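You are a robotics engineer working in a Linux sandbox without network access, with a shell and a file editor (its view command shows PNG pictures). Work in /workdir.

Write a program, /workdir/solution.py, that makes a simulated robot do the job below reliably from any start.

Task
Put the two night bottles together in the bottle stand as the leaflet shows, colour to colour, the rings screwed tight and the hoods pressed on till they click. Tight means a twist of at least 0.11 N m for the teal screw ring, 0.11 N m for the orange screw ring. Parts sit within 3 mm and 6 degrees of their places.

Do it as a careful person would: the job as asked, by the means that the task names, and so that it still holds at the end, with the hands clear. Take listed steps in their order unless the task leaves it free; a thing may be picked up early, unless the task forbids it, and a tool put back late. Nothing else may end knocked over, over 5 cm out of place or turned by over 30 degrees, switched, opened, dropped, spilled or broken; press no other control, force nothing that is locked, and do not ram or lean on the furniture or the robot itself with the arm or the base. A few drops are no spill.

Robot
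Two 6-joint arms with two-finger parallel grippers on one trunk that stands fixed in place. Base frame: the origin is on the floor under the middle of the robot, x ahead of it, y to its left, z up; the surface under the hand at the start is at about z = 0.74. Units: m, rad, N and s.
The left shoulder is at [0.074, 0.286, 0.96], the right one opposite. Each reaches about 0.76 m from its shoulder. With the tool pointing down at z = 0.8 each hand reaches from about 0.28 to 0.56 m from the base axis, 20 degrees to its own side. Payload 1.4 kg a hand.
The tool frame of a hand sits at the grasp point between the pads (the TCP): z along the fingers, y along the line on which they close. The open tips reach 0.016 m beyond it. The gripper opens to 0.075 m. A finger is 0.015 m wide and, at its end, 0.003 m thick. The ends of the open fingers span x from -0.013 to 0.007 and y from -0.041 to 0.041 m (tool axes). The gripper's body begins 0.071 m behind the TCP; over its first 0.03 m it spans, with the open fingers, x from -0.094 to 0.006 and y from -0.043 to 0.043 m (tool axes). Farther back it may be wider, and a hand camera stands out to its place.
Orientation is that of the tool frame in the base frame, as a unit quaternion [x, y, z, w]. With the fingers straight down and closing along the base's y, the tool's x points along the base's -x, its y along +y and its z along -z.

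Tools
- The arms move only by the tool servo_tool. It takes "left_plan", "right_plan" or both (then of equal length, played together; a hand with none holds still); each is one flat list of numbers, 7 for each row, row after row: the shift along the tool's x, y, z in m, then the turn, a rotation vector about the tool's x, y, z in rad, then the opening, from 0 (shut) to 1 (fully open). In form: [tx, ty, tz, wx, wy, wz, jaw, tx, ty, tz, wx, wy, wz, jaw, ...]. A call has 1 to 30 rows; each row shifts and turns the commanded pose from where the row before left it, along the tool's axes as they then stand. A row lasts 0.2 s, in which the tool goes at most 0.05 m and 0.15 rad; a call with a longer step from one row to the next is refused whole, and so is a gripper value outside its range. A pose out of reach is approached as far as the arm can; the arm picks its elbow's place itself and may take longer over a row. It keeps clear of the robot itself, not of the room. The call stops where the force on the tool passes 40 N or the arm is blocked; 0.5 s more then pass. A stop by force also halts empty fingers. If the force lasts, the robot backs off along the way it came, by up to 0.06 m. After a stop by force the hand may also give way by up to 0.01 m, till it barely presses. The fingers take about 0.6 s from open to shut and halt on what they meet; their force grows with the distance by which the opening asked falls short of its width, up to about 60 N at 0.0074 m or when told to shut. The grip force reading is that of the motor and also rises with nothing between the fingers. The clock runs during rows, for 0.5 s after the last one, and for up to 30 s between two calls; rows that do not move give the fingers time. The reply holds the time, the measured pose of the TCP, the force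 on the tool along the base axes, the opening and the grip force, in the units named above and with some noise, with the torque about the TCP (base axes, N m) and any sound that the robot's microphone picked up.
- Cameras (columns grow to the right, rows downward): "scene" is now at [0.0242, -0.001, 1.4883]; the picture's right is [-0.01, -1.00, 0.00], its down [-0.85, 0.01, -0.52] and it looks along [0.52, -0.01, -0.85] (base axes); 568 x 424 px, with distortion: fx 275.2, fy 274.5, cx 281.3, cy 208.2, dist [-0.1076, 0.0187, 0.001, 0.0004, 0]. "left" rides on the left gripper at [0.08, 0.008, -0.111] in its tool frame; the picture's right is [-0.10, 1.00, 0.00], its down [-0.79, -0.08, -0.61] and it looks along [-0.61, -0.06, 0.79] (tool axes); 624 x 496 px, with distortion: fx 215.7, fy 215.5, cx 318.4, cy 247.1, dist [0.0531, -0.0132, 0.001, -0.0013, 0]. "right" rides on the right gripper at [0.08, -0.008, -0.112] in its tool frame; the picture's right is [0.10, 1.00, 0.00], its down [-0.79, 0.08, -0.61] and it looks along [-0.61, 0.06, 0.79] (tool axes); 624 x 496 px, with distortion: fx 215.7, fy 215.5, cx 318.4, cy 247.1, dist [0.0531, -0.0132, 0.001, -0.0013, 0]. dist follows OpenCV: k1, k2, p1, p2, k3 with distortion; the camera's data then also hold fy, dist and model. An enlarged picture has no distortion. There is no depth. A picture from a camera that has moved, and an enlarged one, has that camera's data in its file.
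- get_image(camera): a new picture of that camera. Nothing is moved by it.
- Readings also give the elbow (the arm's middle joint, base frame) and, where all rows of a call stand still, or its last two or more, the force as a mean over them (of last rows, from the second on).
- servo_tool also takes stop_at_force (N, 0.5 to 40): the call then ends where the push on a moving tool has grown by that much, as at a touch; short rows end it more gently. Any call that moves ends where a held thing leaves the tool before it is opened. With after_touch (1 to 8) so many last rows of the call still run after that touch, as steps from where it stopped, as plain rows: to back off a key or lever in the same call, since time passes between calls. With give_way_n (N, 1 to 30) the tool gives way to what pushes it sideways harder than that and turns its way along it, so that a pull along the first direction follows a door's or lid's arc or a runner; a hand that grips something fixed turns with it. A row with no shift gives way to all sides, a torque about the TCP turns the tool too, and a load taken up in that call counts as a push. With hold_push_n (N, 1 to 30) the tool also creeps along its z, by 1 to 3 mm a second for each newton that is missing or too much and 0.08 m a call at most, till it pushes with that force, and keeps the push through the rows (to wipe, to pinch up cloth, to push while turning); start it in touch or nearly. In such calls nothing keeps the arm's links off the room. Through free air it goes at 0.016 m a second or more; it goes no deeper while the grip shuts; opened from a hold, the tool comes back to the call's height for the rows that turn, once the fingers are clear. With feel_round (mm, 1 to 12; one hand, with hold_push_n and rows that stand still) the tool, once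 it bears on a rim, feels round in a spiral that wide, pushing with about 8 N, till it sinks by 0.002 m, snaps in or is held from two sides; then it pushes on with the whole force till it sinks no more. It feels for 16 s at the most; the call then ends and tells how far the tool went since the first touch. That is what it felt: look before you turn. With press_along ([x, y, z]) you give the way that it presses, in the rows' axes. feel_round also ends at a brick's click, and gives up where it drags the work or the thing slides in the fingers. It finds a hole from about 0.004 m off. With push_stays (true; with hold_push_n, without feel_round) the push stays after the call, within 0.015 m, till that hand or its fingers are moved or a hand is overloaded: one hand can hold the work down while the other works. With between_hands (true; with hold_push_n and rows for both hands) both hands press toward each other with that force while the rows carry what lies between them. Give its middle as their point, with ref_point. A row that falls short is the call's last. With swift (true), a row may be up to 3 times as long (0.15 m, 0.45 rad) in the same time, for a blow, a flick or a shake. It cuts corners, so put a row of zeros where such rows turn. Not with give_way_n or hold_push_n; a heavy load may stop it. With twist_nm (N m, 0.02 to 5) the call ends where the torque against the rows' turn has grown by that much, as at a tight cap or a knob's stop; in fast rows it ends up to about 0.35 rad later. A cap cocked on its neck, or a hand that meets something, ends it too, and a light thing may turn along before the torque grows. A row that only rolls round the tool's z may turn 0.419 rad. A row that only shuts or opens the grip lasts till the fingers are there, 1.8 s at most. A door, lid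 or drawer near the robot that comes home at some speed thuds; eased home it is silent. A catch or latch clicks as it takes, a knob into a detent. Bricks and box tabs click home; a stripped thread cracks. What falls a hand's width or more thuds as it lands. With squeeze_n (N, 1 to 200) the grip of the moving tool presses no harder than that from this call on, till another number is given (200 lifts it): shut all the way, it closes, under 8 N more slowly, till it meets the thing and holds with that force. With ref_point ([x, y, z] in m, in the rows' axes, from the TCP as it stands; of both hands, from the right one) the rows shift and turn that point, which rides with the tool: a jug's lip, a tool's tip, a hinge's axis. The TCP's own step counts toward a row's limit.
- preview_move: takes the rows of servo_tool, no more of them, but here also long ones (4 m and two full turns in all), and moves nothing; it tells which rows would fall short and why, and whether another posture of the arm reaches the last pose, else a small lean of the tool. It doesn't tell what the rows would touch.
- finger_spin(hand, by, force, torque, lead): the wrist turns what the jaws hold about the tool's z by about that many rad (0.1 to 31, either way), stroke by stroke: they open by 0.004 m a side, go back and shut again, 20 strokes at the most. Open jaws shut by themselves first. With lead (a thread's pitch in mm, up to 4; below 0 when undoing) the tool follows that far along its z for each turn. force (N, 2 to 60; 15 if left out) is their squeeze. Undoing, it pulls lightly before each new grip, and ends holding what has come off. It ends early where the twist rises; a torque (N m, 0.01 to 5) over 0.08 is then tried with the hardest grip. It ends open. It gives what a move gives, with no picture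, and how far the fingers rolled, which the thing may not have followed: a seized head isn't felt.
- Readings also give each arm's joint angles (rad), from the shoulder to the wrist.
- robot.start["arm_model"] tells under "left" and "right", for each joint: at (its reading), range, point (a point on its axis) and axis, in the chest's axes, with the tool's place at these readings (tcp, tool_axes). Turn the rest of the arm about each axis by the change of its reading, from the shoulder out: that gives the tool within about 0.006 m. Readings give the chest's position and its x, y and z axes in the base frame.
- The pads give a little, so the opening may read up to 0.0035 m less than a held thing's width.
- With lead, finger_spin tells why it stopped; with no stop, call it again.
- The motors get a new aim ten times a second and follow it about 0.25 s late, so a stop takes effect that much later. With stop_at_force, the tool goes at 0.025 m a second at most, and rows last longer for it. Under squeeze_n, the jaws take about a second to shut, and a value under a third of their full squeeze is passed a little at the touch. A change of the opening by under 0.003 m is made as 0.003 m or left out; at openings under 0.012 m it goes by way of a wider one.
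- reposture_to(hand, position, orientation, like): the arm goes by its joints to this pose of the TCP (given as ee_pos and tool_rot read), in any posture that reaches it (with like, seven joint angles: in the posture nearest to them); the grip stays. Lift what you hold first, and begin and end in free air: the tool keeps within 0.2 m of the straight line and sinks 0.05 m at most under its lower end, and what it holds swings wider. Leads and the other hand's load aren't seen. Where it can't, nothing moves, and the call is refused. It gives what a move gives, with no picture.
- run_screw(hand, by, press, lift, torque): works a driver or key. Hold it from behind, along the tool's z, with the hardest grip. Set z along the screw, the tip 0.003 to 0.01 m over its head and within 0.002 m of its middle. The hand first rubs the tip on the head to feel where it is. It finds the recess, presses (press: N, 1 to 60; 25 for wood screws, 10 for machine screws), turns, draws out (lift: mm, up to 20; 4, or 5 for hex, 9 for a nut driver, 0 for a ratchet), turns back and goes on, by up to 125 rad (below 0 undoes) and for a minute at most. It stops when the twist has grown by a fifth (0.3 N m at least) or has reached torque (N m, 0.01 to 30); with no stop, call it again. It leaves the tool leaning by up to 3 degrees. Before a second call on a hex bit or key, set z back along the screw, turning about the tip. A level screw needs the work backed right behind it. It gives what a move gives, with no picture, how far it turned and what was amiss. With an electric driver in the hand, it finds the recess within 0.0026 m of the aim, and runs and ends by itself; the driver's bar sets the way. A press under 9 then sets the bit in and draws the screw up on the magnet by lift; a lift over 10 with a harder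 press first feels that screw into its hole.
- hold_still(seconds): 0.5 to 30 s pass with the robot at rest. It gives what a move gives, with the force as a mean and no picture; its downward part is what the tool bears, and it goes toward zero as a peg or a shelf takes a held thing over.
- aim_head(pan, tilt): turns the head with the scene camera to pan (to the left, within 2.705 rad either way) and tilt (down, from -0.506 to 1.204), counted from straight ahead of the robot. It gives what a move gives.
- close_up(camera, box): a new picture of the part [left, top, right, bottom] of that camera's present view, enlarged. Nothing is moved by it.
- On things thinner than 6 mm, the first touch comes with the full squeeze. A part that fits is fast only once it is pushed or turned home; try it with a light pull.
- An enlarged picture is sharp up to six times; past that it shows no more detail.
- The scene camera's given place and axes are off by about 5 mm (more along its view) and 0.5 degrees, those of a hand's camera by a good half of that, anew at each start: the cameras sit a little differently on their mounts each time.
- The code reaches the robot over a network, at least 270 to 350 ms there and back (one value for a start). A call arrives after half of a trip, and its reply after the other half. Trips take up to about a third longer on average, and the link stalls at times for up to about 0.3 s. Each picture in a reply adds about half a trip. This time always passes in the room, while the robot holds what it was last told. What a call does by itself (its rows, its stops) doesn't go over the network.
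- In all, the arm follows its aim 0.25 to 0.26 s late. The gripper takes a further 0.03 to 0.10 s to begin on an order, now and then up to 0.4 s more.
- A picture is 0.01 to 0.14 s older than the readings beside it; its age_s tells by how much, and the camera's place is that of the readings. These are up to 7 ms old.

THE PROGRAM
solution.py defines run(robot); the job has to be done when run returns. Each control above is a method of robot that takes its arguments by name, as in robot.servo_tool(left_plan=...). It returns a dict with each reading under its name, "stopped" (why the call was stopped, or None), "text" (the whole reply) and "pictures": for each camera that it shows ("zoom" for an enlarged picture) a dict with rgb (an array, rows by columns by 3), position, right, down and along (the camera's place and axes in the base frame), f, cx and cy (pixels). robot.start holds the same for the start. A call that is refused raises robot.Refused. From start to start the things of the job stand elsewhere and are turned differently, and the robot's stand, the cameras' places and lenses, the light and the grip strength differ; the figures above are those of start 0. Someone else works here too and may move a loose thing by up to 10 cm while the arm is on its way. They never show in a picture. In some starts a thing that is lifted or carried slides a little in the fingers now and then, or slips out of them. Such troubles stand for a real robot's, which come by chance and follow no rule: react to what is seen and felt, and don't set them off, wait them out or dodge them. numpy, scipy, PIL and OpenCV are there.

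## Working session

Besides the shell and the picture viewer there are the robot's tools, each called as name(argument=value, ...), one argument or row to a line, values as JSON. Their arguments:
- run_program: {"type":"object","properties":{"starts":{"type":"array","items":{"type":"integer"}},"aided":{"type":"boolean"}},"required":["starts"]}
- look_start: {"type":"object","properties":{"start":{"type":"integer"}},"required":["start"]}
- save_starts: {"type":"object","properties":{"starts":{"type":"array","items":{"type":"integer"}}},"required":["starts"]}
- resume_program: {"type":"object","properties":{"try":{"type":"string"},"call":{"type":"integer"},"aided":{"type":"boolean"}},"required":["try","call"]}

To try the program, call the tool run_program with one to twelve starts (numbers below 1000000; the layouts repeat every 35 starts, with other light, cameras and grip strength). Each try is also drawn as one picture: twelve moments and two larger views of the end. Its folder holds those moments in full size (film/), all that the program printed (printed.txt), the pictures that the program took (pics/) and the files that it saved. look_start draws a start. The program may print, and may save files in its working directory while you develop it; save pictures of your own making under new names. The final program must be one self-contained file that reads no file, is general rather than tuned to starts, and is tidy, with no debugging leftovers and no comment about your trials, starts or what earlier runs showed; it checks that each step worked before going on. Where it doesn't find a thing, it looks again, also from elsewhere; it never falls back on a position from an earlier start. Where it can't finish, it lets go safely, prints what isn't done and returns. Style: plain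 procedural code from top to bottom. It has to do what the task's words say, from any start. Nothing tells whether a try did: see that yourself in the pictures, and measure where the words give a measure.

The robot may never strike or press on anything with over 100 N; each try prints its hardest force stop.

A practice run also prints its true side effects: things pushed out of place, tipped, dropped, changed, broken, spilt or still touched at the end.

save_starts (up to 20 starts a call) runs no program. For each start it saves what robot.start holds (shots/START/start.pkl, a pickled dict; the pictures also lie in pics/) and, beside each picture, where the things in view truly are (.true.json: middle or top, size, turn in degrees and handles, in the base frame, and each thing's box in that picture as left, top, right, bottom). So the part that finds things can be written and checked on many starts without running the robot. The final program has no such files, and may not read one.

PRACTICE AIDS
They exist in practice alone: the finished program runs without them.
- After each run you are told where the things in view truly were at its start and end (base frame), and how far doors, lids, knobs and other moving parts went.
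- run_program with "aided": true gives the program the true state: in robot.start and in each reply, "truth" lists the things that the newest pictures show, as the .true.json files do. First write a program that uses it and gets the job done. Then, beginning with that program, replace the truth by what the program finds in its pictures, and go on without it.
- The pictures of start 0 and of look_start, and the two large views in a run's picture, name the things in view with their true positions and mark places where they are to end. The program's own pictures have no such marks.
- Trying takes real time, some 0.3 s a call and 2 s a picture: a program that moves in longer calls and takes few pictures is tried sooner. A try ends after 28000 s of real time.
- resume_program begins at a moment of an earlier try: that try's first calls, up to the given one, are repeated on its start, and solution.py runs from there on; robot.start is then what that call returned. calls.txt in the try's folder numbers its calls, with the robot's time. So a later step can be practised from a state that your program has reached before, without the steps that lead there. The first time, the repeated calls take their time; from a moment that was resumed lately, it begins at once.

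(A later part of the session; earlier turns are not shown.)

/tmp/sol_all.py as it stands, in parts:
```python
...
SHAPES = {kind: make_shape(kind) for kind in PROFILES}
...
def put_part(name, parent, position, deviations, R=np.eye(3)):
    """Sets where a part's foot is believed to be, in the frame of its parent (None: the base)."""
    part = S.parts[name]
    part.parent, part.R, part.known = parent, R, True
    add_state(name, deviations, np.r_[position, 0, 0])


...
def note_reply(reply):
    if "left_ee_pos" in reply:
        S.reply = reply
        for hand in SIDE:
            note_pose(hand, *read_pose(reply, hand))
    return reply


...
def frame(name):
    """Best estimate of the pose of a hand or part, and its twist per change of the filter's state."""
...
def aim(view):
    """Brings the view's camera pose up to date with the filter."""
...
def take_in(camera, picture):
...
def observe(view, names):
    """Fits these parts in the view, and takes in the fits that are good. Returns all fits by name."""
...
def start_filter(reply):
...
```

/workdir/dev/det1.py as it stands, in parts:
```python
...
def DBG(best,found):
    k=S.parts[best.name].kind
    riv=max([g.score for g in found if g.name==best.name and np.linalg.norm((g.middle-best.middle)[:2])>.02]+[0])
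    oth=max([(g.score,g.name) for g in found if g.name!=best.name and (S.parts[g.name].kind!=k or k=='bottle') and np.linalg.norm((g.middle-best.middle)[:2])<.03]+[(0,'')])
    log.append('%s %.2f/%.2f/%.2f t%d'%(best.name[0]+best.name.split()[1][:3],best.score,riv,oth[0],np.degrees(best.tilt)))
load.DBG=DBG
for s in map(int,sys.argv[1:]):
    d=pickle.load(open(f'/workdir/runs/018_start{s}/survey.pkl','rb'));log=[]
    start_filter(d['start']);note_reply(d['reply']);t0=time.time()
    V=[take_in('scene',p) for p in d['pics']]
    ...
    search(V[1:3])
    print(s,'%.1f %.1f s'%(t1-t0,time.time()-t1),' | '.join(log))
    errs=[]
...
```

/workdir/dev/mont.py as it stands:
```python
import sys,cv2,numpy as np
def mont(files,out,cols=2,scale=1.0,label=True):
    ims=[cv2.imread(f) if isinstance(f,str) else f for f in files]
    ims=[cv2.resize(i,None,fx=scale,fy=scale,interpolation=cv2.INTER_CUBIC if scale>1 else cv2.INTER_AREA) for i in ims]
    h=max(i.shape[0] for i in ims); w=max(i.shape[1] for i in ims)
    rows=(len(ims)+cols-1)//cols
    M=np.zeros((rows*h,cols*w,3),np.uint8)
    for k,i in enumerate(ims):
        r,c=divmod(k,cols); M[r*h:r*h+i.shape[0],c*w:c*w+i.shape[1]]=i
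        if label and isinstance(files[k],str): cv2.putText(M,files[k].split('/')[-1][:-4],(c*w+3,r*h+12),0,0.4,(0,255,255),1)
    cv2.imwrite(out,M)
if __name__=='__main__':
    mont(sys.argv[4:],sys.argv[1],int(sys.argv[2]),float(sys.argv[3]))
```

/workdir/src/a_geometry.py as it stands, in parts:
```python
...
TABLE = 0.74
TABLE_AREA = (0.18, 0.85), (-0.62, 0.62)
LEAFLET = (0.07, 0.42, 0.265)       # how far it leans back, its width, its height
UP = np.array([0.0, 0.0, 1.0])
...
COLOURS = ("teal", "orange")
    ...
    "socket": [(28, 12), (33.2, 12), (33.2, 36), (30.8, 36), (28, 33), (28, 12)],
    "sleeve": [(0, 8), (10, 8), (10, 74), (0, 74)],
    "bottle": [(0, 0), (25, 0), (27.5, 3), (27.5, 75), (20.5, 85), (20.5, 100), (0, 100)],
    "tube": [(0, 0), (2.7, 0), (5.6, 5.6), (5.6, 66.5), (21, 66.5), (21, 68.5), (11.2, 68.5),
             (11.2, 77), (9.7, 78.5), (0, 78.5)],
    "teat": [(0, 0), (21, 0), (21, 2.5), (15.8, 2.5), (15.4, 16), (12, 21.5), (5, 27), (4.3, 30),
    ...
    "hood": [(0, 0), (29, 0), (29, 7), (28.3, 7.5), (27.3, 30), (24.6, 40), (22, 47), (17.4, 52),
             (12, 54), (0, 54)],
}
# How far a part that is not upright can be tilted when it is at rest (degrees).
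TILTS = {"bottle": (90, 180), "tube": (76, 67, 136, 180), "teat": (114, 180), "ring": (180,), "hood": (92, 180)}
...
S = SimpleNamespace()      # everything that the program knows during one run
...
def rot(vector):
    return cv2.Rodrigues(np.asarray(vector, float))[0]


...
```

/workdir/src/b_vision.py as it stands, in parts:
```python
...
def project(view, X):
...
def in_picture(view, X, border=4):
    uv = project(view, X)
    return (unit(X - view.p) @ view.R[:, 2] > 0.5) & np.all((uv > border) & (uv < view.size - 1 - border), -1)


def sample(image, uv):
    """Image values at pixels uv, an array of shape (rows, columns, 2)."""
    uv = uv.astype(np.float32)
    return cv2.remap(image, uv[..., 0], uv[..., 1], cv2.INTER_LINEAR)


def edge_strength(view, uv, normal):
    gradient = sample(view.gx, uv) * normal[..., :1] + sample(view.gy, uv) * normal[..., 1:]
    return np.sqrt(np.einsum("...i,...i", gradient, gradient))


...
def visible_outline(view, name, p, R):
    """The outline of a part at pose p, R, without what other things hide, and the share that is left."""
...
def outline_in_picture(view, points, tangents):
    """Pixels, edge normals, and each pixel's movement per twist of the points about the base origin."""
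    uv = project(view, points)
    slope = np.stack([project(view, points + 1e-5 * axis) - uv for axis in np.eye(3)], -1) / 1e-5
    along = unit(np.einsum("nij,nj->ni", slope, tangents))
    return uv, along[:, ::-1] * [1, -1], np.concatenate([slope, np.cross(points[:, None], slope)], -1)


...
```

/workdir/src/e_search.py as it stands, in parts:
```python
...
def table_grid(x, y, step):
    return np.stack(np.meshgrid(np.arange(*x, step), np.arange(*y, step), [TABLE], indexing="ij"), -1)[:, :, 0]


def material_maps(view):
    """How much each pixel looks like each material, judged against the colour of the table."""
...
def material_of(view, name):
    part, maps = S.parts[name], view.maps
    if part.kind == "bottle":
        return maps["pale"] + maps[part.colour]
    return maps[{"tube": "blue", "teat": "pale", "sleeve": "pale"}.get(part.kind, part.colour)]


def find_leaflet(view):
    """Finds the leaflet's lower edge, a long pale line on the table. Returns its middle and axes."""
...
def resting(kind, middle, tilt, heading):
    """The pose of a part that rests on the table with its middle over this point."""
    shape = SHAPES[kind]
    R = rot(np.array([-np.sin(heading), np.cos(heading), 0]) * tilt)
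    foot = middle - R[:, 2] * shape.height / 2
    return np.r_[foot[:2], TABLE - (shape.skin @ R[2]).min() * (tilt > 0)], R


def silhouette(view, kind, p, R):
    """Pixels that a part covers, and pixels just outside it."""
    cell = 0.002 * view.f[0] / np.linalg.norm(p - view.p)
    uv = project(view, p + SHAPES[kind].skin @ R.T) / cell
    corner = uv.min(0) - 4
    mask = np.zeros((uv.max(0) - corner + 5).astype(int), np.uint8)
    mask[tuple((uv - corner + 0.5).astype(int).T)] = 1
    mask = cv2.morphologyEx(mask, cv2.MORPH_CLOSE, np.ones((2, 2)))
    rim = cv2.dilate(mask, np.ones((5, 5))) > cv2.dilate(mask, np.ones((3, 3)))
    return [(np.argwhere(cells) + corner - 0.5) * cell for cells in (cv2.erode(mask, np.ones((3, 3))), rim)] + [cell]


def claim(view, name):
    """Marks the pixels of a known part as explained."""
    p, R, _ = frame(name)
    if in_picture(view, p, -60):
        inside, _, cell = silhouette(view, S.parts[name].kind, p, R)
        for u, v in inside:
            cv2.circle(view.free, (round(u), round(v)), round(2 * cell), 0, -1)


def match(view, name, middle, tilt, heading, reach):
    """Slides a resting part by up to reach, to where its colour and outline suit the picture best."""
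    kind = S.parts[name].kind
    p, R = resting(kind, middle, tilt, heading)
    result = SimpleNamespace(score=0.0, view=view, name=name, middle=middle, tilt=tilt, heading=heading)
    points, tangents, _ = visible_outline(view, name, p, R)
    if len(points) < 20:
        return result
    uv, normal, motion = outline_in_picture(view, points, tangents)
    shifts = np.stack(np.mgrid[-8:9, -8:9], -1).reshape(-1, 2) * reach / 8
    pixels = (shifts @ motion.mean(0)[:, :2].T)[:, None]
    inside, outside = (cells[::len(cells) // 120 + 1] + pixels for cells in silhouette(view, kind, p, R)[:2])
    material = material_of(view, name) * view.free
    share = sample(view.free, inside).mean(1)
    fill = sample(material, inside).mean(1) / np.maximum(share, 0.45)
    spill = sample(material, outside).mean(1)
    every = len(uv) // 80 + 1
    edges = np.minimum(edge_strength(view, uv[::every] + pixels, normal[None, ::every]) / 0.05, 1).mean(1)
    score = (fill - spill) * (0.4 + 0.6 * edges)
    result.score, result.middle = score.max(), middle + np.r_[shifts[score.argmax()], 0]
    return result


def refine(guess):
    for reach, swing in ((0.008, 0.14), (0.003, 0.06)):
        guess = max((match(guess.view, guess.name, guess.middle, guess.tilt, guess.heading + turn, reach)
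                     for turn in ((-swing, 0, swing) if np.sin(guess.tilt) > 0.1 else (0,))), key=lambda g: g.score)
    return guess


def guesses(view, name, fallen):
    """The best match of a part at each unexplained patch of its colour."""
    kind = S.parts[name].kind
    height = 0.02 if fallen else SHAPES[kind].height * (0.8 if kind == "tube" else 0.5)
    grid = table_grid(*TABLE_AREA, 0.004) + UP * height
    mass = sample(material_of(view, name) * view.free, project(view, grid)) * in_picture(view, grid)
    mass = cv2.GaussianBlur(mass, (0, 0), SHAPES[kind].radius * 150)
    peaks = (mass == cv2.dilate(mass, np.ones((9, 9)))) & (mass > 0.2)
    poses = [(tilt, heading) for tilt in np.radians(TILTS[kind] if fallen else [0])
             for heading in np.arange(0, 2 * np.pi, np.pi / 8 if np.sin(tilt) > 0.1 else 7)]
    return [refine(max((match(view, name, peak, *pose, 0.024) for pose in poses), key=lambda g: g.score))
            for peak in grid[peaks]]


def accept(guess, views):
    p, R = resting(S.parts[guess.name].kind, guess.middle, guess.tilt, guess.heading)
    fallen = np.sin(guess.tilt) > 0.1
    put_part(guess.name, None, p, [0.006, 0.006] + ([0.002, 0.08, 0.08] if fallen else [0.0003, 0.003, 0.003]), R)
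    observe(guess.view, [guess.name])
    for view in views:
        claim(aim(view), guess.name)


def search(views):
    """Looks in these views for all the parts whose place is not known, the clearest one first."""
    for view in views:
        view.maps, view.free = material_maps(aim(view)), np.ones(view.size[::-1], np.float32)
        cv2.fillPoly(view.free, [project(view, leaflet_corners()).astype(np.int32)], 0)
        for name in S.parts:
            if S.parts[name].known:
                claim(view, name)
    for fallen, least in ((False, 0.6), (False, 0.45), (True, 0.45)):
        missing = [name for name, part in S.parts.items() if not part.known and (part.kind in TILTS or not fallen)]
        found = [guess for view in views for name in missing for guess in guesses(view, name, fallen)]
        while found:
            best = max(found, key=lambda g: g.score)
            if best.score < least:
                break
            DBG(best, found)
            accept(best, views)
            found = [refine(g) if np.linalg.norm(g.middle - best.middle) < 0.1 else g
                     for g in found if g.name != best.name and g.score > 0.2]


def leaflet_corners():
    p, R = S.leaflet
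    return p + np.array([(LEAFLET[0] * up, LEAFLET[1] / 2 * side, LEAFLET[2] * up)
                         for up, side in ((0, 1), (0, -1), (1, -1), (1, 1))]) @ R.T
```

View /workdir/v/m1.png

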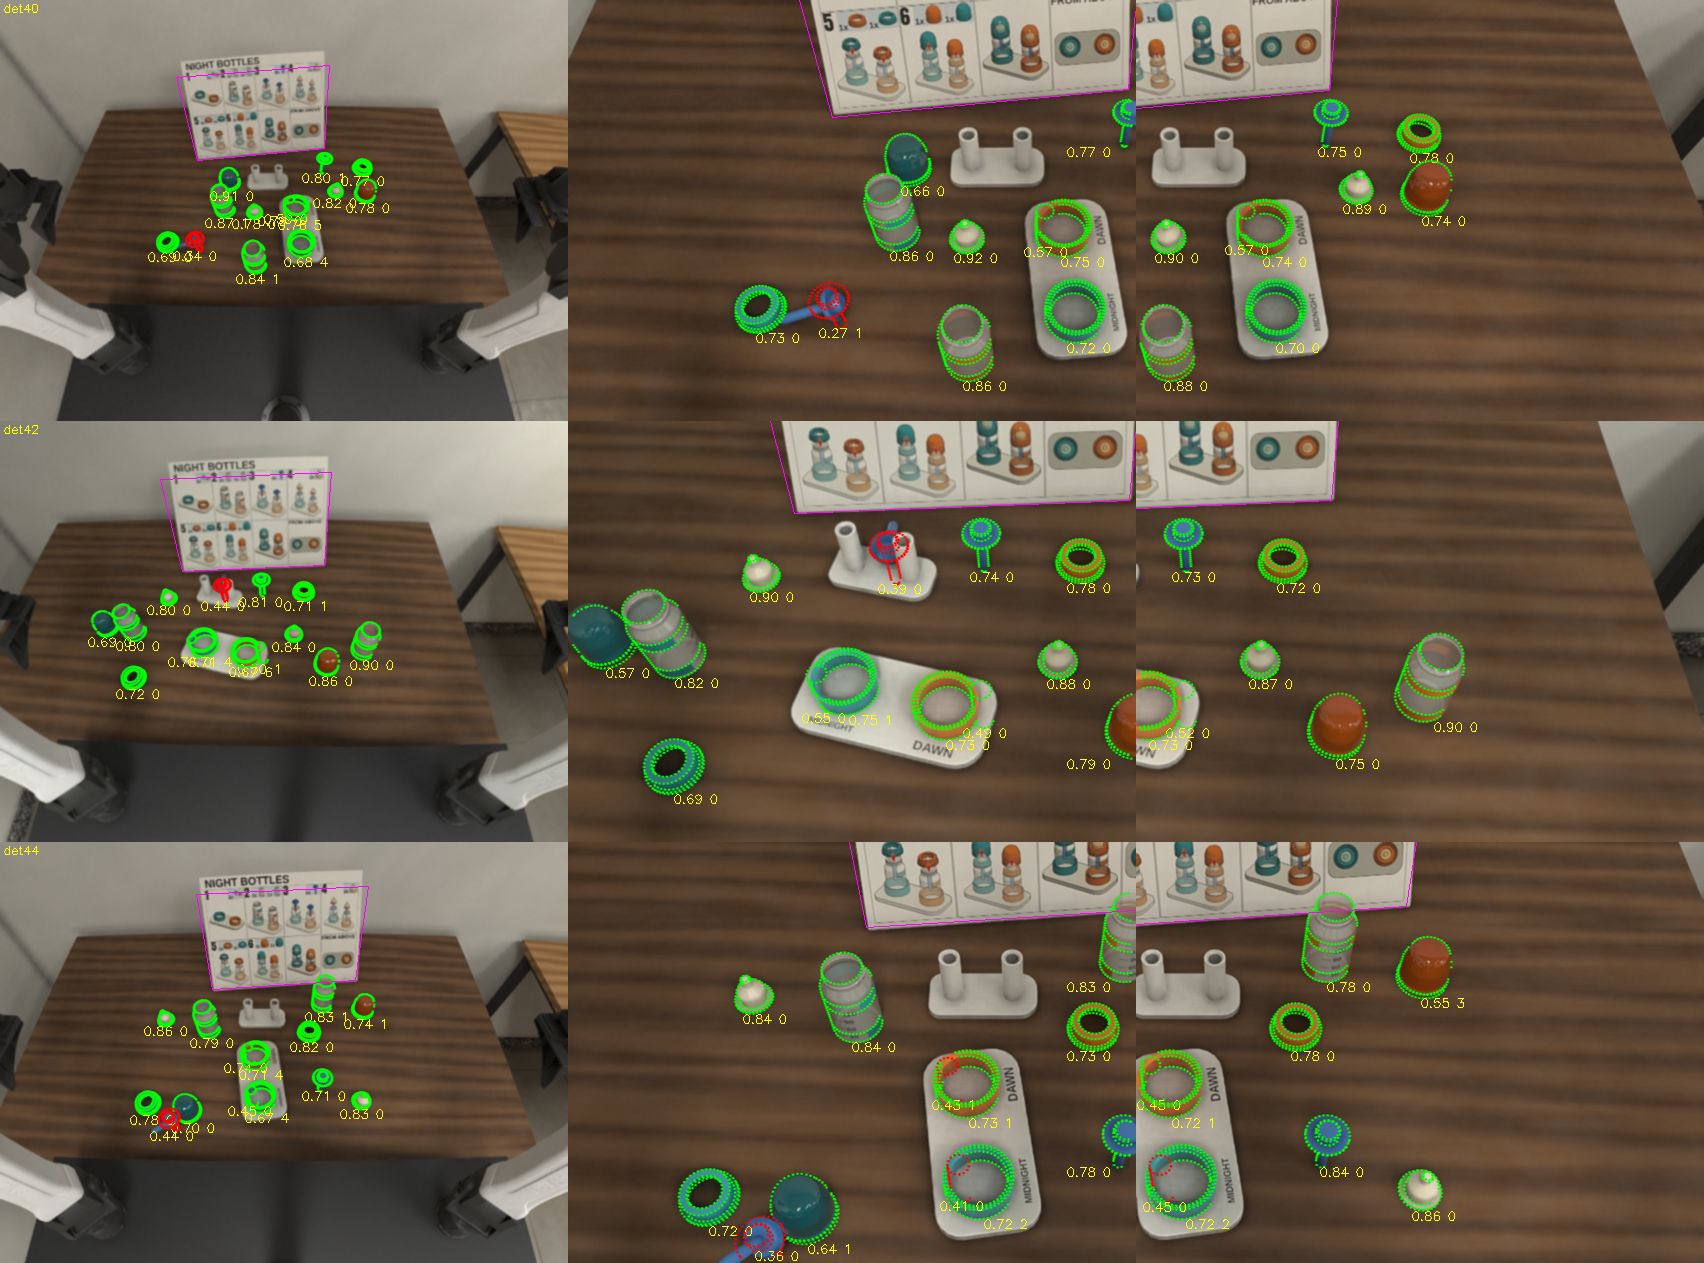

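```bash
cd /workdir && python3 - <<'E'
s=open('src/a_geometry.py').read()
s=s.replace('"sleeve": [(0, 8), (10, 8), (10, 74), (0, 74)],\n    ','')
s=s.replace('''             (12, 54), (0, 54)],
''','''             (12, 54), (0, 54)],
    "sleeve": [(7, 8), (10, 8), (10, 74), (7, 74), (7, 8)],
''')
s=s.replace('''# How far a part that''','''# The plates under the two sockets and the two sleeves: length, width, thickness, corner radius.
PLATES = {"socket": (0.21, 0.104, 0.012, 0.02), "sleeve": (0.124, 0.06, 0.008, 0.016)}
# How far a part that''')
open('src/a_geometry.py','w').write(s)
s=open('src/e_search.py').read()
a=s.index('def search(views)');b=s.index('def leaflet_corners')
s=s[:a]+'''def search(views):
    """Looks in these views for all the parts whose place is not known, the clear ones first."""
    for view in views:
        view.maps, view.free = material_maps(aim(view)), np.ones(view.size[::-1], np.float32)
        cv2.fillPoly(view.free, [project(view, leaflet_corners()).astype(np.int32)], 0)
        for name in S.parts:
            if S.parts[name].known:
                claim(view, name)
    for clear in (True, False):
        for kind in ("socket", "hood", "ring", "tube", "teat", "bottle", "sleeve"):
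            missing = [name for name, part in S.parts.items() if part.kind == kind and not part.known]
            tilts = (0,) if clear else (0, *TILTS.get(kind, ()))
            found = [guess for view in views for name in missing for guess in guesses(view, name, tilts)]
            while found:
                best = max(found, key=lambda g: g.score)
                if best.score < (0.83 if clear else 0.45):
                    break
                DBG(best, found)
                accept(best, views)
                found = [refine(g) if np.linalg.norm((g.middle - best.middle)[:2]) < 0.1 else g
                         for g in found if g.name != best.name]


def plate_pose(kind):
    """The middle and the axes of the plate under the sockets or the sleeves; None if it is not known."""
    if not all(S.parts[f"{colour} {kind}"].known for colour in COLOURS):
        return None
    a, b = (frame(f"{colour} {kind}")[0] for colour in COLOURS)
    R = rot(UP * np.arctan2(b[1] - a[1], b[0] - a[0]))
    return (a + b) / 2 - R[:, 1] * (0.006 if kind == "socket" else 0), R


'''+s[b:]
s=s.replace('''            cv2.circle(view.free, (round(u), round(v)), round(2 * cell), 0, -1)
''','''            cv2.circle(view.free, (round(u), round(v)), round(2 * cell), 0, -1)
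    kind = S.parts[name].kind
    if kind in PLATES and plate_pose(kind) and in_picture(view, p, -200):
        p, R = plate_pose(kind)
        corners = np.array([(x, y, z) for x in (-0.5, 0.5) for y in (-0.5, 0.5) for z in (0, 1)]) * PLATES[kind][:3]
        cv2.fillConvexPoly(view.free, cv2.convexHull(project(view, p + corners @ R.T).astype(np.int32)), 0)
''')
a=s.index('def guesses');b=s.index('def accept')
s=s[:a]+'''def guesses(view, name, tilts):
    """The best match of a part at each unexplained patch of its colour, for each tilt."""
    kind, found = S.parts[name].kind, []
    for tilt in np.radians(tilts):
        p, R = resting(kind, np.zeros(3), tilt, 0)
        height = p[2] + R[2, 2] * SHAPES[kind].height * (0.8 if kind == "tube" else 0.5)
        grid = table_grid(*TABLE_AREA, 0.004) + UP * (height - TABLE)
        mass = sample(material_of(view, name) * view.free, project(view, grid)) * in_picture(view, grid)
        mass = cv2.GaussianBlur(mass, (0, 0), SHAPES[kind].radius * 150)
        for peak in grid[(mass == cv2.dilate(mass, np.ones((9, 9)))) & (mass > 0.2)]:
            headings = np.arange(16 if np.sin(tilt) > 0.1 else 1) * np.pi / 8
            best = max((match(view, name, peak, tilt, heading, 0.028) for heading in headings), key=lambda g: g.score)
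            if best.score > 0.25:
                found.append(refine(best))
    return found


'''+s[b:]
open('src/e_search.py','w').write(s)
E
cat > dev/leaf.py <<'E'
from load import *
for s,tl,tr in ((40,(181,63),(324,51)),(42,(168,462-421),(327,457-421)),(44,(200,877-842),(362,870-842))):
    d=pickle.load(open(f'/workdir/runs/018_start{s}/survey.pkl','rb'));start_filter(d['start']);note_reply(d['reply'])
    v=take_in('scene',d['pics'][0]);p,R=find_leaflet(v)
    from scipy.optimize import least_squares
    r=least_squares(lambda x:(project(v,p+np.array([[x[0],.21,x[1]],[x[0],-.21,x[1]]])@R.T)-[tl,tr]).ravel(),[.07,.26]);print(p,r.x,r.fun)
E
cd dev && python3 leaf.py; python3 det1.py 40 42 44 46 51 54 57 61 63 69 47 38 && cd .. && python3 dev/mont.py v/m1.png 3 .9 v/detz{40,42,44,46,54,57,61,63,69}.png
```

```text
[0.692 0.066 0.74 ] [0.1562 0.2552] [-1.4968 -0.2284 -1.2918  0.51  ]
[0.696 0.082 0.74 ] [0.1589 0.257 ] [-0.4103  0.7244 -0.7294 -0.6801]
[ 0.708 -0.01   0.74 ] [0.1481 0.2674] [-1.8688  0.444  -1.006  -0.2559]
40 0.1 23.8 s tsoc 1.00/0.34/0.00 t0 | osoc 0.98/0.45/0.00 t0 | ohoo 0.99/0.62/0.00 t0 | thoo 0.85/0.56/0.00 t0 | trin 0.97/0.00/0.00 t0 | orin 0.95/0.00/0.00 t0 | ttub 0.94/0.50/0.00 t0 | ttea 0.97/0.97/0.00 t0 | otea 0.97/0.56/0.00 t0 | tbot 0.97/0.73/0.84 t0 | obot 0.89/0.37/0.00 t0 | otub 0.97/0.49/0.00 t76 | tsle 0.47/0.44/0.00 t0 | osle 0.70/0.41/0.00 t0
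   err [13, 10, 12, 14, 13, 14, 12, 11, 10, 7]
42 0.1 11.5 s tsoc 1.00/0.41/0.00 t0 | osoc 0.99/0.67/0.00 t0 | ohoo 1.00/0.66/0.00 t0 | thoo 0.90/0.57/0.00 t0 | trin 0.95/0.00/0.00 t0 | orin 0.94/0.28/0.00 t0 | ttub 0.95/0.50/0.00 t0 | ttea 0.98/0.97/0.00 t0 | otea 0.97/0.54/0.00 t0 | tbot 0.95/0.74/0.84 t0 | obot 0.92/0.62/0.00 t0 | otub 0.64/0.50/0.00 t67 | tsle 0.61/0.54/0.00 t0 | osle 0.54/0.47/0.00 t0
   err [3, 6, 5, 2, 8, 5, 6, 5, 7, 7]
44 0.1 10.6 s tsoc 1.00/0.28/0.00 t0 | osoc 0.98/0.46/0.00 t0 | ohoo 1.00/0.63/0.00 t0 | thoo 0.91/0.57/0.00 t0 | orin 0.98/0.00/0.00 t0 | trin 0.98/0.00/0.00 t0 | ttub 0.94/0.67/0.00 t0 | ttea 0.99/0.98/0.00 t0 | otea 0.98/0.71/0.00 t0 | tbot 0.96/0.83/0.89 t0 | obot 0.88/0.33/0.00 t0 | otub 0.95/0.74/0.00 t136 | tsle 0.46/0.45/0.00 t0 | osle 0.70/0.40/0.00 t0
   err [13, 13, 14, 13, 11, 13, 13, 11, 13, 11]
46 0.1 3.6 s tsoc 1.00/0.43/0.00 t0 | osoc 0.98/0.44/0.00 t0 | ohoo 0.97/0.65/0.00 t0 | thoo 0.95/0.57/0.00 t0 | orin 1.00/0.00/0.00 t0 | trin 0.99/0.30/0.00 t0 | ttub 0.93/0.61/0.00 t0 | ttea 0.99/0.99/0.00 t0 | otea 0.99/0.56/0.00 t0 | tbot 0.99/0.79/0.79 t0 | obot 0.85/0.41/0.00 t0 | otub 0.93/0.78/0.00 t67 | tsle 0.53/0.43/0.00 t0
  MISSING orange sleeve
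   err [5, 2, 4, 3, 3, 4, 4, 6, 6, 10]
51 0.1 12.9 s tsoc 1.00/0.68/0.00 t0 | osoc 0.96/0.39/0.00 t0 | ohoo 0.99/0.57/0.00 t0 | thoo 0.95/0.64/0.00 t0 | trin 0.97/0.00/0.00 t0 | orin 0.86/0.37/0.00 t0 | ttub 0.94/0.92/0.00 t0 | otub 0.92/0.02/0.00 t0 | ttea 0.99/0.98/0.00 t0 | otea 0.98/0.64/0.00 t0 | obot 0.91/0.69/0.72 t0 | tbot 0.84/0.62/0.00 t0 | tsle 0.47/0.47/0.00 t0 | osle 0.48/0.47/0.00 t0
   err [15, 14, 15, 14, 12, 16, 16, 14, 16, 16]
54 0.1 61.5 s tsoc 1.00/0.34/0.00 t0 | osoc 0.99/0.47/0.00 t0 | ohoo 0.99/0.69/0.00 t0 | thoo 0.94/0.59/0.00 t0 | trin 0.98/0.36/0.00 t0 | orin 0.96/0.00/0.00 t0 | ttub 0.91/0.44/0.00 t0 | ttea 0.99/0.99/0.00 t0 | otea 0.99/0.47/0.00 t0 | tbot 0.98/0.80/0.82 t0 | otub 0.93/0.77/0.00 t67 | obot 0.83/0.80/0.00 t0 | tsle 0.49/0.44/0.00 t0
  MISSING orange sleeve
   err [8, 6, 8, 5, 12, 9, 15, 8, 7, 9]
57 0.1 12.6 s tsoc 1.00/0.38/0.00 t0 | osoc 0.99/0.46/0.00 t0 | thoo 0.97/0.59/0.00 t0 | ohoo 0.97/0.67/0.00 t0 | trin 0.99/0.43/0.00 t0 | orin 0.96/0.00/0.00 t0 | ttub 0.93/0.46/0.00 t0 | ttea 0.99/0.98/0.00 t0 | otea 0.98/0.50/0.00 t0 | tbot 1.00/0.75/0.77 t0 | otub 0.96/0.47/0.00 t76 | obot 0.79/0.73/0.00 t0 | tsle 0.48/0.45/0.00 t0 | osle 0.66/0.44/0.00 t0
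   err [8, 9, 8, 8, 9, 6, 7, 8, 7, 10]
61 0.1 25.5 s tsoc 1.00/0.40/0.00 t0 | osoc 0.98/0.47/0.00 t0 | ohoo 0.99/0.68/0.00 t0 | thoo 0.96/0.62/0.00 t0 | trin 1.00/0.00/0.00 t0 | orin 0.99/0.26/0.00 t0 | ttub 0.95/0.58/0.00 t0 | ttea 1.00/0.97/0.00 t0 | otea 0.97/0.59/0.00 t0 | tbot 0.99/0.66/0.79 t0 | obot 0.85/0.55/0.00 t0 | otub 0.95/0.77/0.00 t76 | tsle 0.60/0.48/0.00 t0 | osle 0.48/0.46/0.00 t0
   err [9, 8, 10, 9, 9, 10, 8, 10, 10, 11]
63 0.1 21.4 s tsoc 1.00/0.45/0.00 t0 | osoc 0.97/0.50/0.00 t0 | ohoo 1.00/0.62/0.00 t0 | thoo 0.97/0.59/0.00 t0 | orin 0.98/0.00/0.00 t0 | trin 0.97/0.36/0.00 t0 | ttub 0.92/0.61/0.00 t0 | ttea 0.98/0.98/0.00 t0 | otea 0.98/0.51/0.00 t0 | tbot 0.99/0.73/0.78 t0 | otub 0.98/0.76/0.00 t76 | obot 0.79/0.66/0.00 t0 | tsle 0.54/0.43/0.00 t0 | osle 0.65/0.42/0.00 t0
   err [8, 9, 13, 9, 8, 13, 11, 10, 12, 13]
69 0.1 14.8 s tsoc 1.00/0.37/0.00 t0 | osoc 0.96/0.69/0.00 t0 | ohoo 0.96/0.66/0.00 t0 | thoo 0.95/0.55/0.00 t0 | orin 0.97/0.00/0.00 t0 | trin 0.94/0.39/0.00 t0 | ttub 0.95/0.59/0.00 t0 | ttea 0.98/0.98/0.00 t0 | otea 0.98/0.43/0.00 t0 | tbot 0.99/0.76/0.79 t0 | otub 0.95/0.59/0.00 t76 | obot 0.83/0.73/0.00 t0
  MISSING teal sleeve
  MISSING orange sleeve
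   err [2, 3, 4, 3, 3, 4, 3, 3, 4, 3]
47 0.1 12.0 s tsoc 1.00/0.30/0.00 t0 | osoc 0.99/0.71/0.00 t0 | ohoo 0.98/0.60/0.00 t0 | thoo 0.92/0.55/0.00 t0 | trin 0.99/0.36/0.00 t0 | orin 0.98/0.34/0.00 t0 | ttub 0.95/0.94/0.00 t0 | otub 0.94/0.00/0.00 t0 | ttea 0.98/0.98/0.00 t0 | otea 0.98/0.41/0.00 t0 | tbot 0.99/0.70/0.77 t0 | obot 0.92/0.39/0.00 t0 | tsle 0.47/0.46/0.00 t0 | osle 0.71/0.44/0.00 t0
   err [7, 8, 8, 10, 6, 8, 8, 5, 11, 7]
38 0.1 16.9 s tsoc 1.00/0.56/0.00 t0 | osoc 0.96/0.47/0.00 t0 | ohoo 0.97/0.61/0.00 t0 | thoo 0.94/0.61/0.00 t0 | orin 0.99/0.32/0.00 t0 | trin 0.99/0.37/0.00 t0 | ttub 0.95/0.93/0.00 t0 | otub 0.93/0.03/0.00 t0 | ttea 0.99/0.81/0.00 t0 | tbot 0.97/0.70/0.77 t0 | otea 0.98/0.91/0.00 t0 | obot 0.86/0.78/0.00 t0 | tsle 0.48/0.46/0.00 t0 | osle 0.69/0.45/0.00 t0
   err [4, 4, 2, 5, 4, 1, 3, 3, 4, 3]
```

View /workdir/v/m1.png

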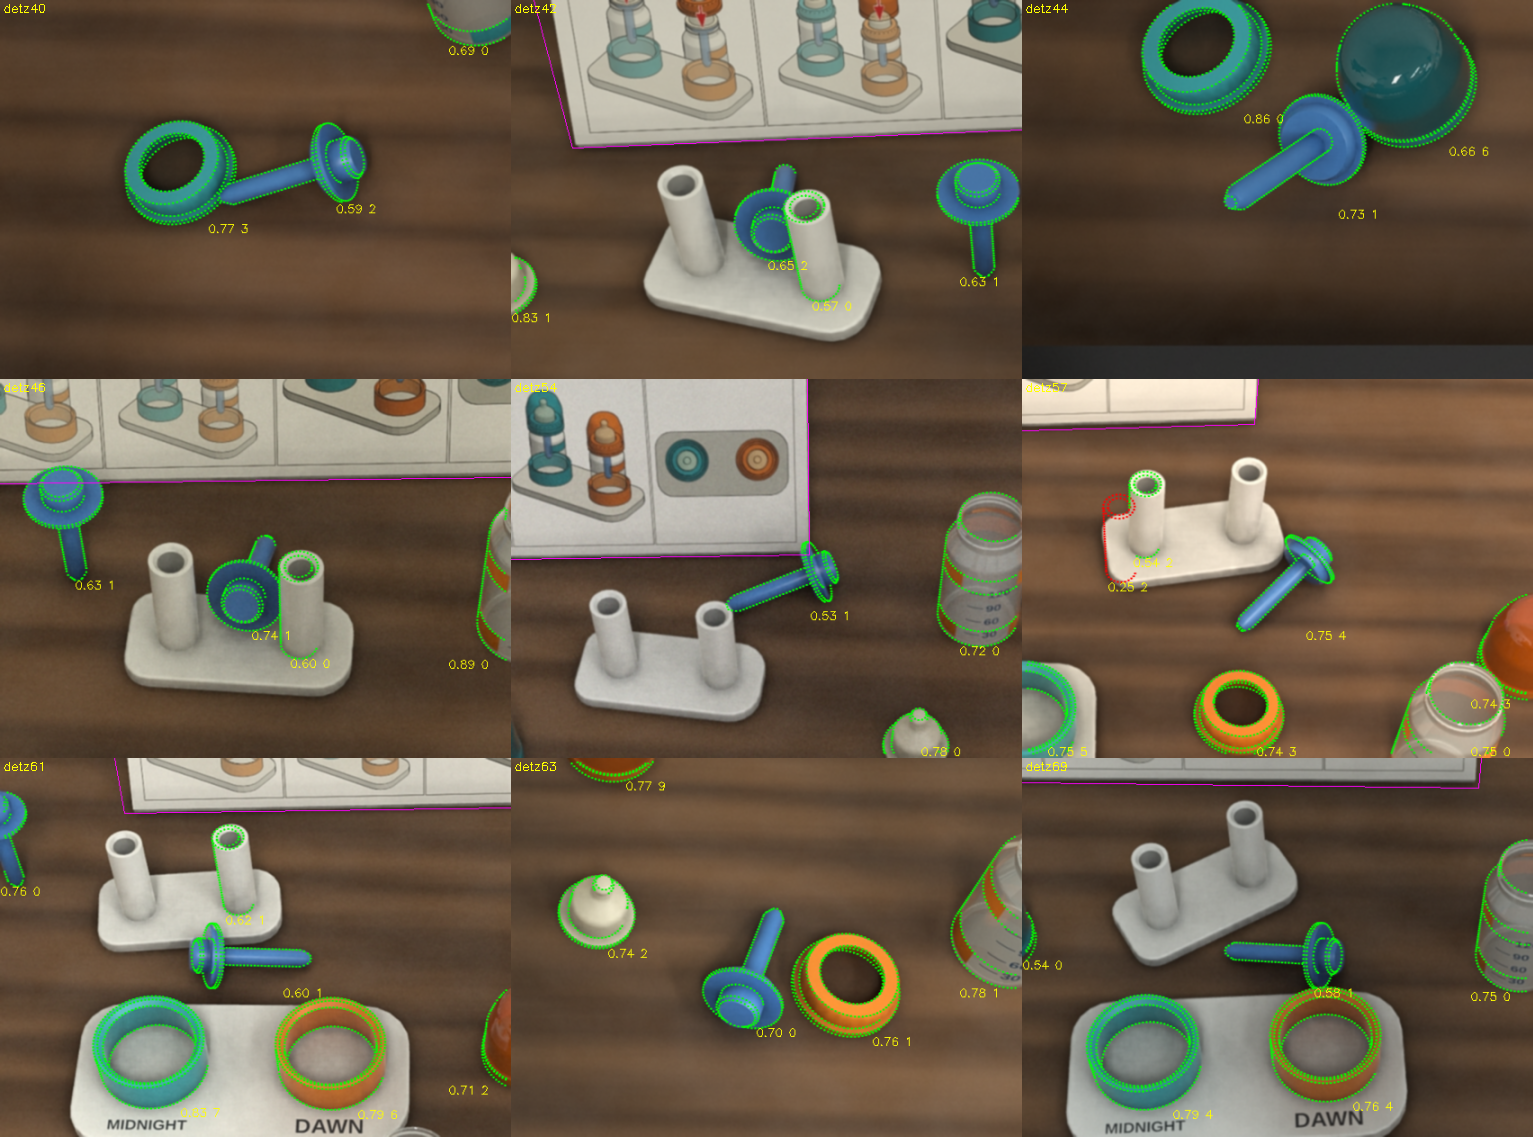

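```bash
cd /workdir && python3 - <<'E'
import cv2,numpy as np
ims=[]
for s,(x,y) in ((61,(278,221)),(44,(300,172)),(57,(287,222)),(69,(292,218))):
    for pre in ('sv%d_3','detz%d'):
        im=cv2.imread('v/'+pre%s+'.png')[y-70:y+70,x-85:x+85]
        ims.append(cv2.resize(im,None,fx=2.6,fy=2.6,interpolation=cv2.INTER_CUBIC))
cv2.imwrite('v/m1.png',np.vstack([np.hstack(ims[0::2]),np.hstack(ims[1::2])]))
E
```

```text
(no output)
```

View /workdir/v/m1.png

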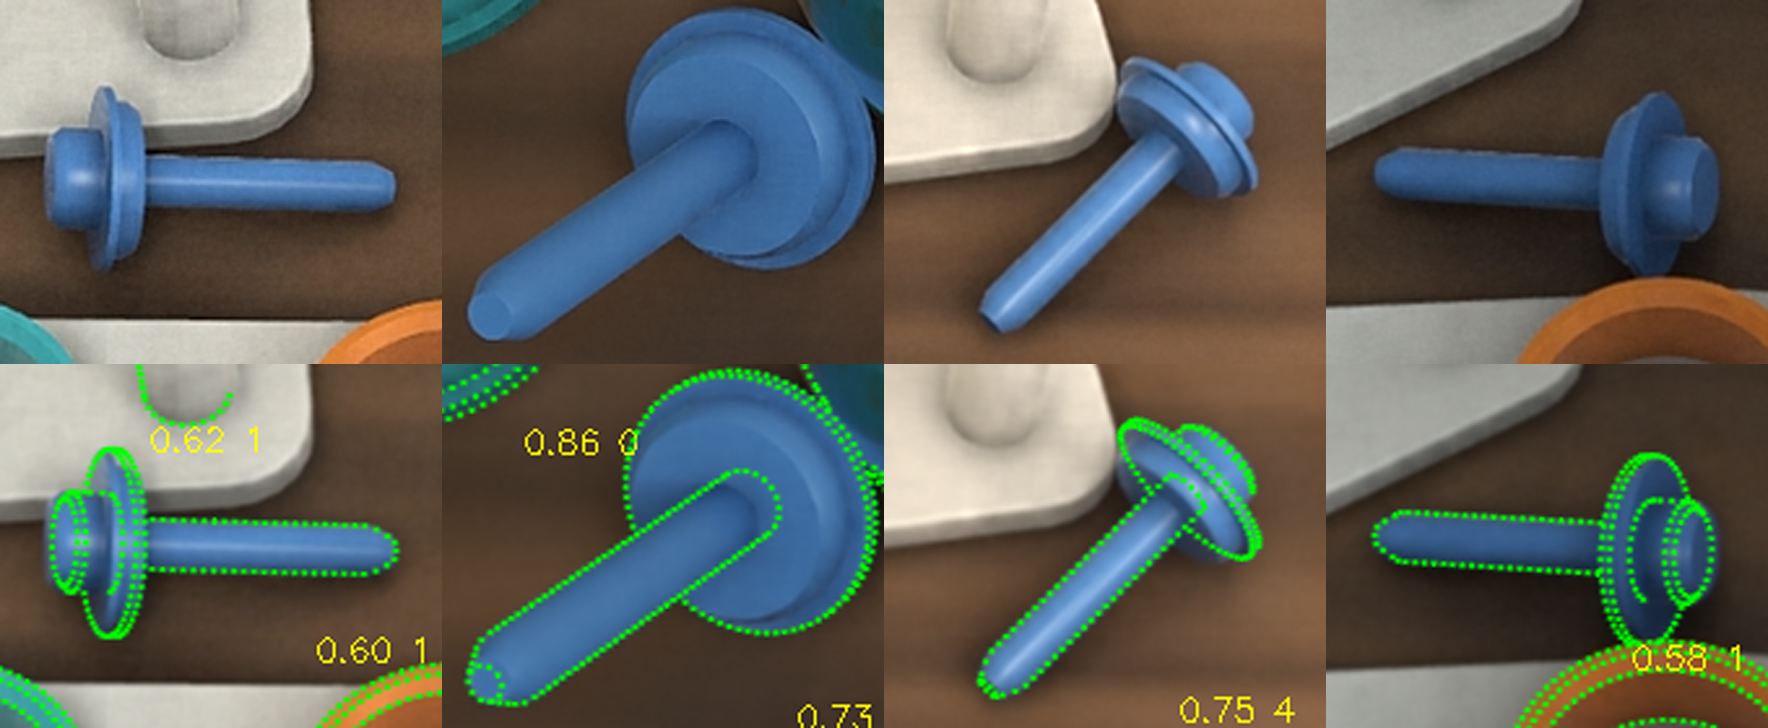

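```bash
cd /workdir && python3 - <<'E'
s=open('src/a_geometry.py').read()
s=s.replace('''[(0, 0), (2.7, 0), (5.6, 5.6), (5.6, 66.5), (21, 66.5), (21, 68.5), (11.2, 68.5),
             (11.2, 77), (9.7, 78.5), (0, 78.5)]''','''[(0, 0), (3.3, 0), (5.8, 5), (5.8, 60.5), (16, 60.5), (17.6, 66.5), (21, 66.5), (21, 68.5),
             (11.2, 68.5), (11.2, 77.5), (10, 79), (0, 79)]''')
s=s.replace('LEAFLET = (0.07, 0.42, 0.265) ','LEAFLET = (0.15, 0.42, 0.26)  ')
open('src/a_geometry.py','w').write(s)
s=open('src/e_search.py').read()
s=s.replace('def silhouette(view, kind, p, R):','def silhouette(view, skin, p, R):').replace('p + SHAPES[kind].skin @ R.T) / cell','p + skin @ R.T) / cell')
s=s.replace('"""Pixels that a part covers, and pixels just outside it."""','"""Pixels that a thing covers, pixels just outside it, and the spacing of both."""')
s=s.replace('silhouette(view, S.parts[name].kind, p, R)','silhouette(view, SHAPES[S.parts[name].kind].skin, p, R)')
a=s.index('def match(');b=s.index('def refine')
s=s[:a]+'''def cover(view, material, skin, p, R, reach):
    """Slides a thing by up to reach. Returns the shifts, in m and in pixels, and how well each suits its colour."""
    shifts = np.stack(np.mgrid[-8:9, -8:9, :1], -1).reshape(-1, 3) * reach / 8
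    middle = p + R @ skin.mean(0)
    pixels = (project(view, middle + shifts) - project(view, middle))[:, None]
    inside, outside = (cells[::len(cells) // 120 + 1] + pixels for cells in silhouette(view, skin, p, R)[:2])
    fill = sample(material, inside).mean(1) / np.maximum(sample(view.free, inside).mean(1), 0.45)
    return shifts, pixels, fill - sample(material, outside).mean(1)


def match(view, name, middle, tilt, heading, reach):
    """Slides a resting part by up to reach, to where its colour and outline suit the picture best."""
    kind = S.parts[name].kind
    p, R = resting(kind, middle, tilt, heading)
    result = SimpleNamespace(score=0.0, view=view, name=name, middle=middle, tilt=tilt, heading=heading)
    points, tangents, _ = visible_outline(view, name, p, R)
    if len(points) >= 20:
        every = len(points) // 80 + 1
        uv, normal, _ = outline_in_picture(view, points[::every], tangents[::every])
        shifts, pixels, score = cover(view, material_of(view, name), SHAPES[kind].skin, p, R, reach)
        score *= 0.4 + 0.6 * np.minimum(edge_strength(view, uv + pixels, normal[None]) / 0.05, 1).mean(1)
        result.score, result.middle = score.max(), middle + shifts[score.argmax()]
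    return result


def patches(view, material, height, radius):
    """Points at this height over the table where the picture shows a patch of the material."""
    grid = table_grid(*TABLE_AREA, 0.004) + UP * height
    mass = sample(material, project(view, grid)) * in_picture(view, grid)
    mass = cv2.GaussianBlur(mass, (0, 0), radius * 150) - cv2.GaussianBlur(mass, (0, 0), radius * 450)
    peaks = (mass == cv2.dilate(mass, np.ones((9, 9)))) & (mass > 0.15)
    return grid[peaks][np.argsort(-mass[peaks])[:6]]


def find_holder(views):
    """Finds the tube holder by its pale silhouette, and notes its two sleeves."""
    length, width, thickness, _ = PLATES["sleeve"]
    plate = np.mgrid[-length / 2:length / 2:0.002, -width / 2:width / 2:0.002, :thickness:3j].reshape(3, -1).T
    sleeves = np.array([[-0.03, 0, 0], [0.03, 0, 0]])
    skin = np.vstack([plate, *(SHAPES["sleeve"].skin + at for at in sleeves)])
    found = [(0.0,)]
    for view in views:
        material = view.maps["pale"] * view.free
        for peak in patches(view, material, 0.01, 0.04):
            for heading in np.radians(np.arange(0, 180, 7.5)):
                p, R = peak - UP * 0.01, rot(UP * heading)
                shifts, _, score = cover(view, material, skin, p, R, 0.024)
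                found.append((score.max(), p + shifts[score.argmax()], R, view))
    best = max(found, key=lambda f: f[0])
    DBG2(found)
    if best[0] > 0.65:
        for colour, at in zip(COLOURS, sleeves):
            accept(f"{colour} sleeve", best[1] + best[2] @ at, np.eye(3), best[3], views)


'''+s[b:]
s=s.replace('''        return maps["pale"] + maps[part.colour]
    return maps[{"tube": "blue", "teat": "pale", "sleeve": "pale"}.get(part.kind, part.colour)]''','''        return (maps["pale"] + maps[part.colour]) * view.free
    return maps[{"tube": "blue", "teat": "pale"}.get(part.kind, part.colour)] * view.free''')
a=s.index('def guesses');b=s.index('def plate_pose')
s=s[:a]+'''def guesses(view, name, tilts):
    """The best match of a part at each unexplained patch of its colour, for each tilt."""
    kind, found = S.parts[name].kind, []
    for tilt in np.radians(tilts):
        p, R = resting(kind, np.zeros(3), tilt, 0)
        height = p[2] - TABLE + R[2, 2] * SHAPES[kind].height * (0.8 if kind == "tube" else 0.5)
        for peak in patches(view, material_of(view, name), height, SHAPES[kind].radius):
            headings = np.arange(16 if np.sin(tilt) > 0.1 else 1) * np.pi / 8
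            best = max((match(view, name, peak, tilt, heading, 0.028) for heading in headings), key=lambda g: g.score)
            if best.score > 0.25:
                found.append(refine(best))
    return found


def accept(name, p, R, view, views):
    """Notes a part that was found in one of the views, and marks it as explained in all of them."""
    lying = abs(R[2, 2]) < 0.99
    put_part(name, None, p, [0.006, 0.006] + ([0.003, 0.08, 0.08] if lying else [0.0003, 0.003, 0.003]), R)
    observe(view, [name])
    for other in views:
        claim(aim(other), name)


def search_kind(views, kind, tilts, least):
    missing = [name for name, part in S.parts.items() if part.kind == kind and not part.known]
    found = [guess for view in views for name in missing for guess in guesses(view, name, tilts)]
    while found:
        best = max(found, key=lambda g: g.score)
        if best.score < least:
            break
        DBG(best, found)
        accept(best.name, *resting(kind, best.middle, best.tilt, best.heading), best.view, views)
        found = [refine(g) if np.linalg.norm((g.middle - best.middle)[:2]) < 0.1 else g
                 for g in found if g.name != best.name]


def search(views):
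    """Looks in these views for all the parts whose place is not known, the clear ones first."""
    for view in views:
        view.maps, view.free = material_maps(aim(view)), np.ones(view.size[::-1], np.float32)
        cv2.fillPoly(view.free, [project(view, leaflet_corners()).astype(np.int32)], 0)
        for name in S.parts:
            if S.parts[name].known:
                claim(view, name)
    for kind in ("socket", "hood", "ring", "tube", "teat"):
        search_kind(views, kind, (0,), 0.83)
    if plate_pose("sleeve") is None:
        find_holder(views)
    search_kind(views, "bottle", (0,), 0.75)
    for kind in ("socket", "hood", "ring", "tube", "bottle", "teat"):
        search_kind(views, kind, (0, *TILTS.get(kind, ())), 0.6)


'''+s[b:]
open('src/e_search.py','w').write(s)
s=open('dev/det1.py').read()
s=s.replace("load.DBG=DBG","""load.DBG=DBG
def DBG2(found):
    b=max(found,key=lambda f:f[0]);log.append('holder %.2f/%.2f'%(b[0],max([0]+[f[0] for f in found[1:] if np.linalg.norm(f[1]-b[1])>.04])))
load.DBG2=DBG2""").replace("' | '.join(log))","' | '.join(l for l in log if float(l.split()[1][:4])<.88 or 'hold' in l or 't0' not in l))")
open('dev/det1.py','w').write(s)
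E
cd dev && python3 det1.py 40 42 44 46 51 54 57 61 63 69 47 38 && cd .. && python3 dev/mont.py v/m1.png 3 .9 v/detz{42,46,54,57,61,69}.png
```

```text
40 0.1 2.9 s thoo 0.84/0.56/0.00 t0 | holder 0.89/0.72 | otub 0.97/0.54/0.00 t76
   err [13, 11, 13, 15, 14, 14, 14, 12, 11, 7]
42 0.1 2.8 s holder 0.83/0.77 | obot 0.85/0.62/0.00 t0 | otub 0.86/0.78/0.00 t67
   err [2, 6, 4, 1, 7, 5, 5, 5, 7, 7]
44 0.1 2.9 s holder 0.93/0.88 | otub 0.95/0.80/0.00 t136
   err [13, 13, 15, 13, 11, 14, 13, 12, 13, 15]
46 0.1 3.7 s holder 0.88/0.84 | obot 0.86/0.42/0.00 t0 | otub 0.92/0.81/0.00 t67
   err [5, 2, 4, 3, 3, 3, 3, 6, 5, 10]
51 0.1 2.3 s orin 0.86/0.37/0.00 t0 | holder 0.92/0.87
   err [16, 14, 15, 14, 13, 17, 17, 15, 17, 16]
54 0.1 3.3 s holder 0.94/0.82 | obot 0.80/0.35/0.00 t0 | otub 0.94/0.75/0.00 t76
   err [8, 6, 7, 5, 11, 8, 9, 8, 7, 9]
57 0.1 3.3 s holder 0.85/0.74 | obot 0.78/0.26/0.00 t0 | otub 0.96/0.77/0.00 t67
   err [9, 9, 8, 8, 9, 6, 8, 8, 7, 9]
61 0.1 3.4 s holder 0.87/0.86 | obot 0.85/0.56/0.00 t0 | otub 0.95/0.72/0.00 t76
   err [9, 8, 10, 9, 9, 11, 8, 10, 10, 12]
63 0.1 2.4 s holder 0.94/0.89 | obot 0.80/0.55/0.00 t0 | otub 0.99/0.82/0.00 t76
   err [8, 8, 13, 8, 7, 12, 11, 10, 12, 13]
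69 0.1 3.4 s holder 0.93/0.73 | obot 0.82/0.30/0.00 t0 | otub 0.94/0.58/0.00 t76
   err [2, 3, 4, 3, 3, 4, 2, 3, 5, 3]
47 0.1 1.8 s holder 0.90/0.71
   err [6, 7, 8, 9, 5, 8, 7, 4, 11, 7]
38 0.1 3.0 s holder 0.89/0.74 | obot 0.84/0.46/0.00 t0
   err [5, 6, 3, 6, 4, 2, 4, 4, 5, 3]
```

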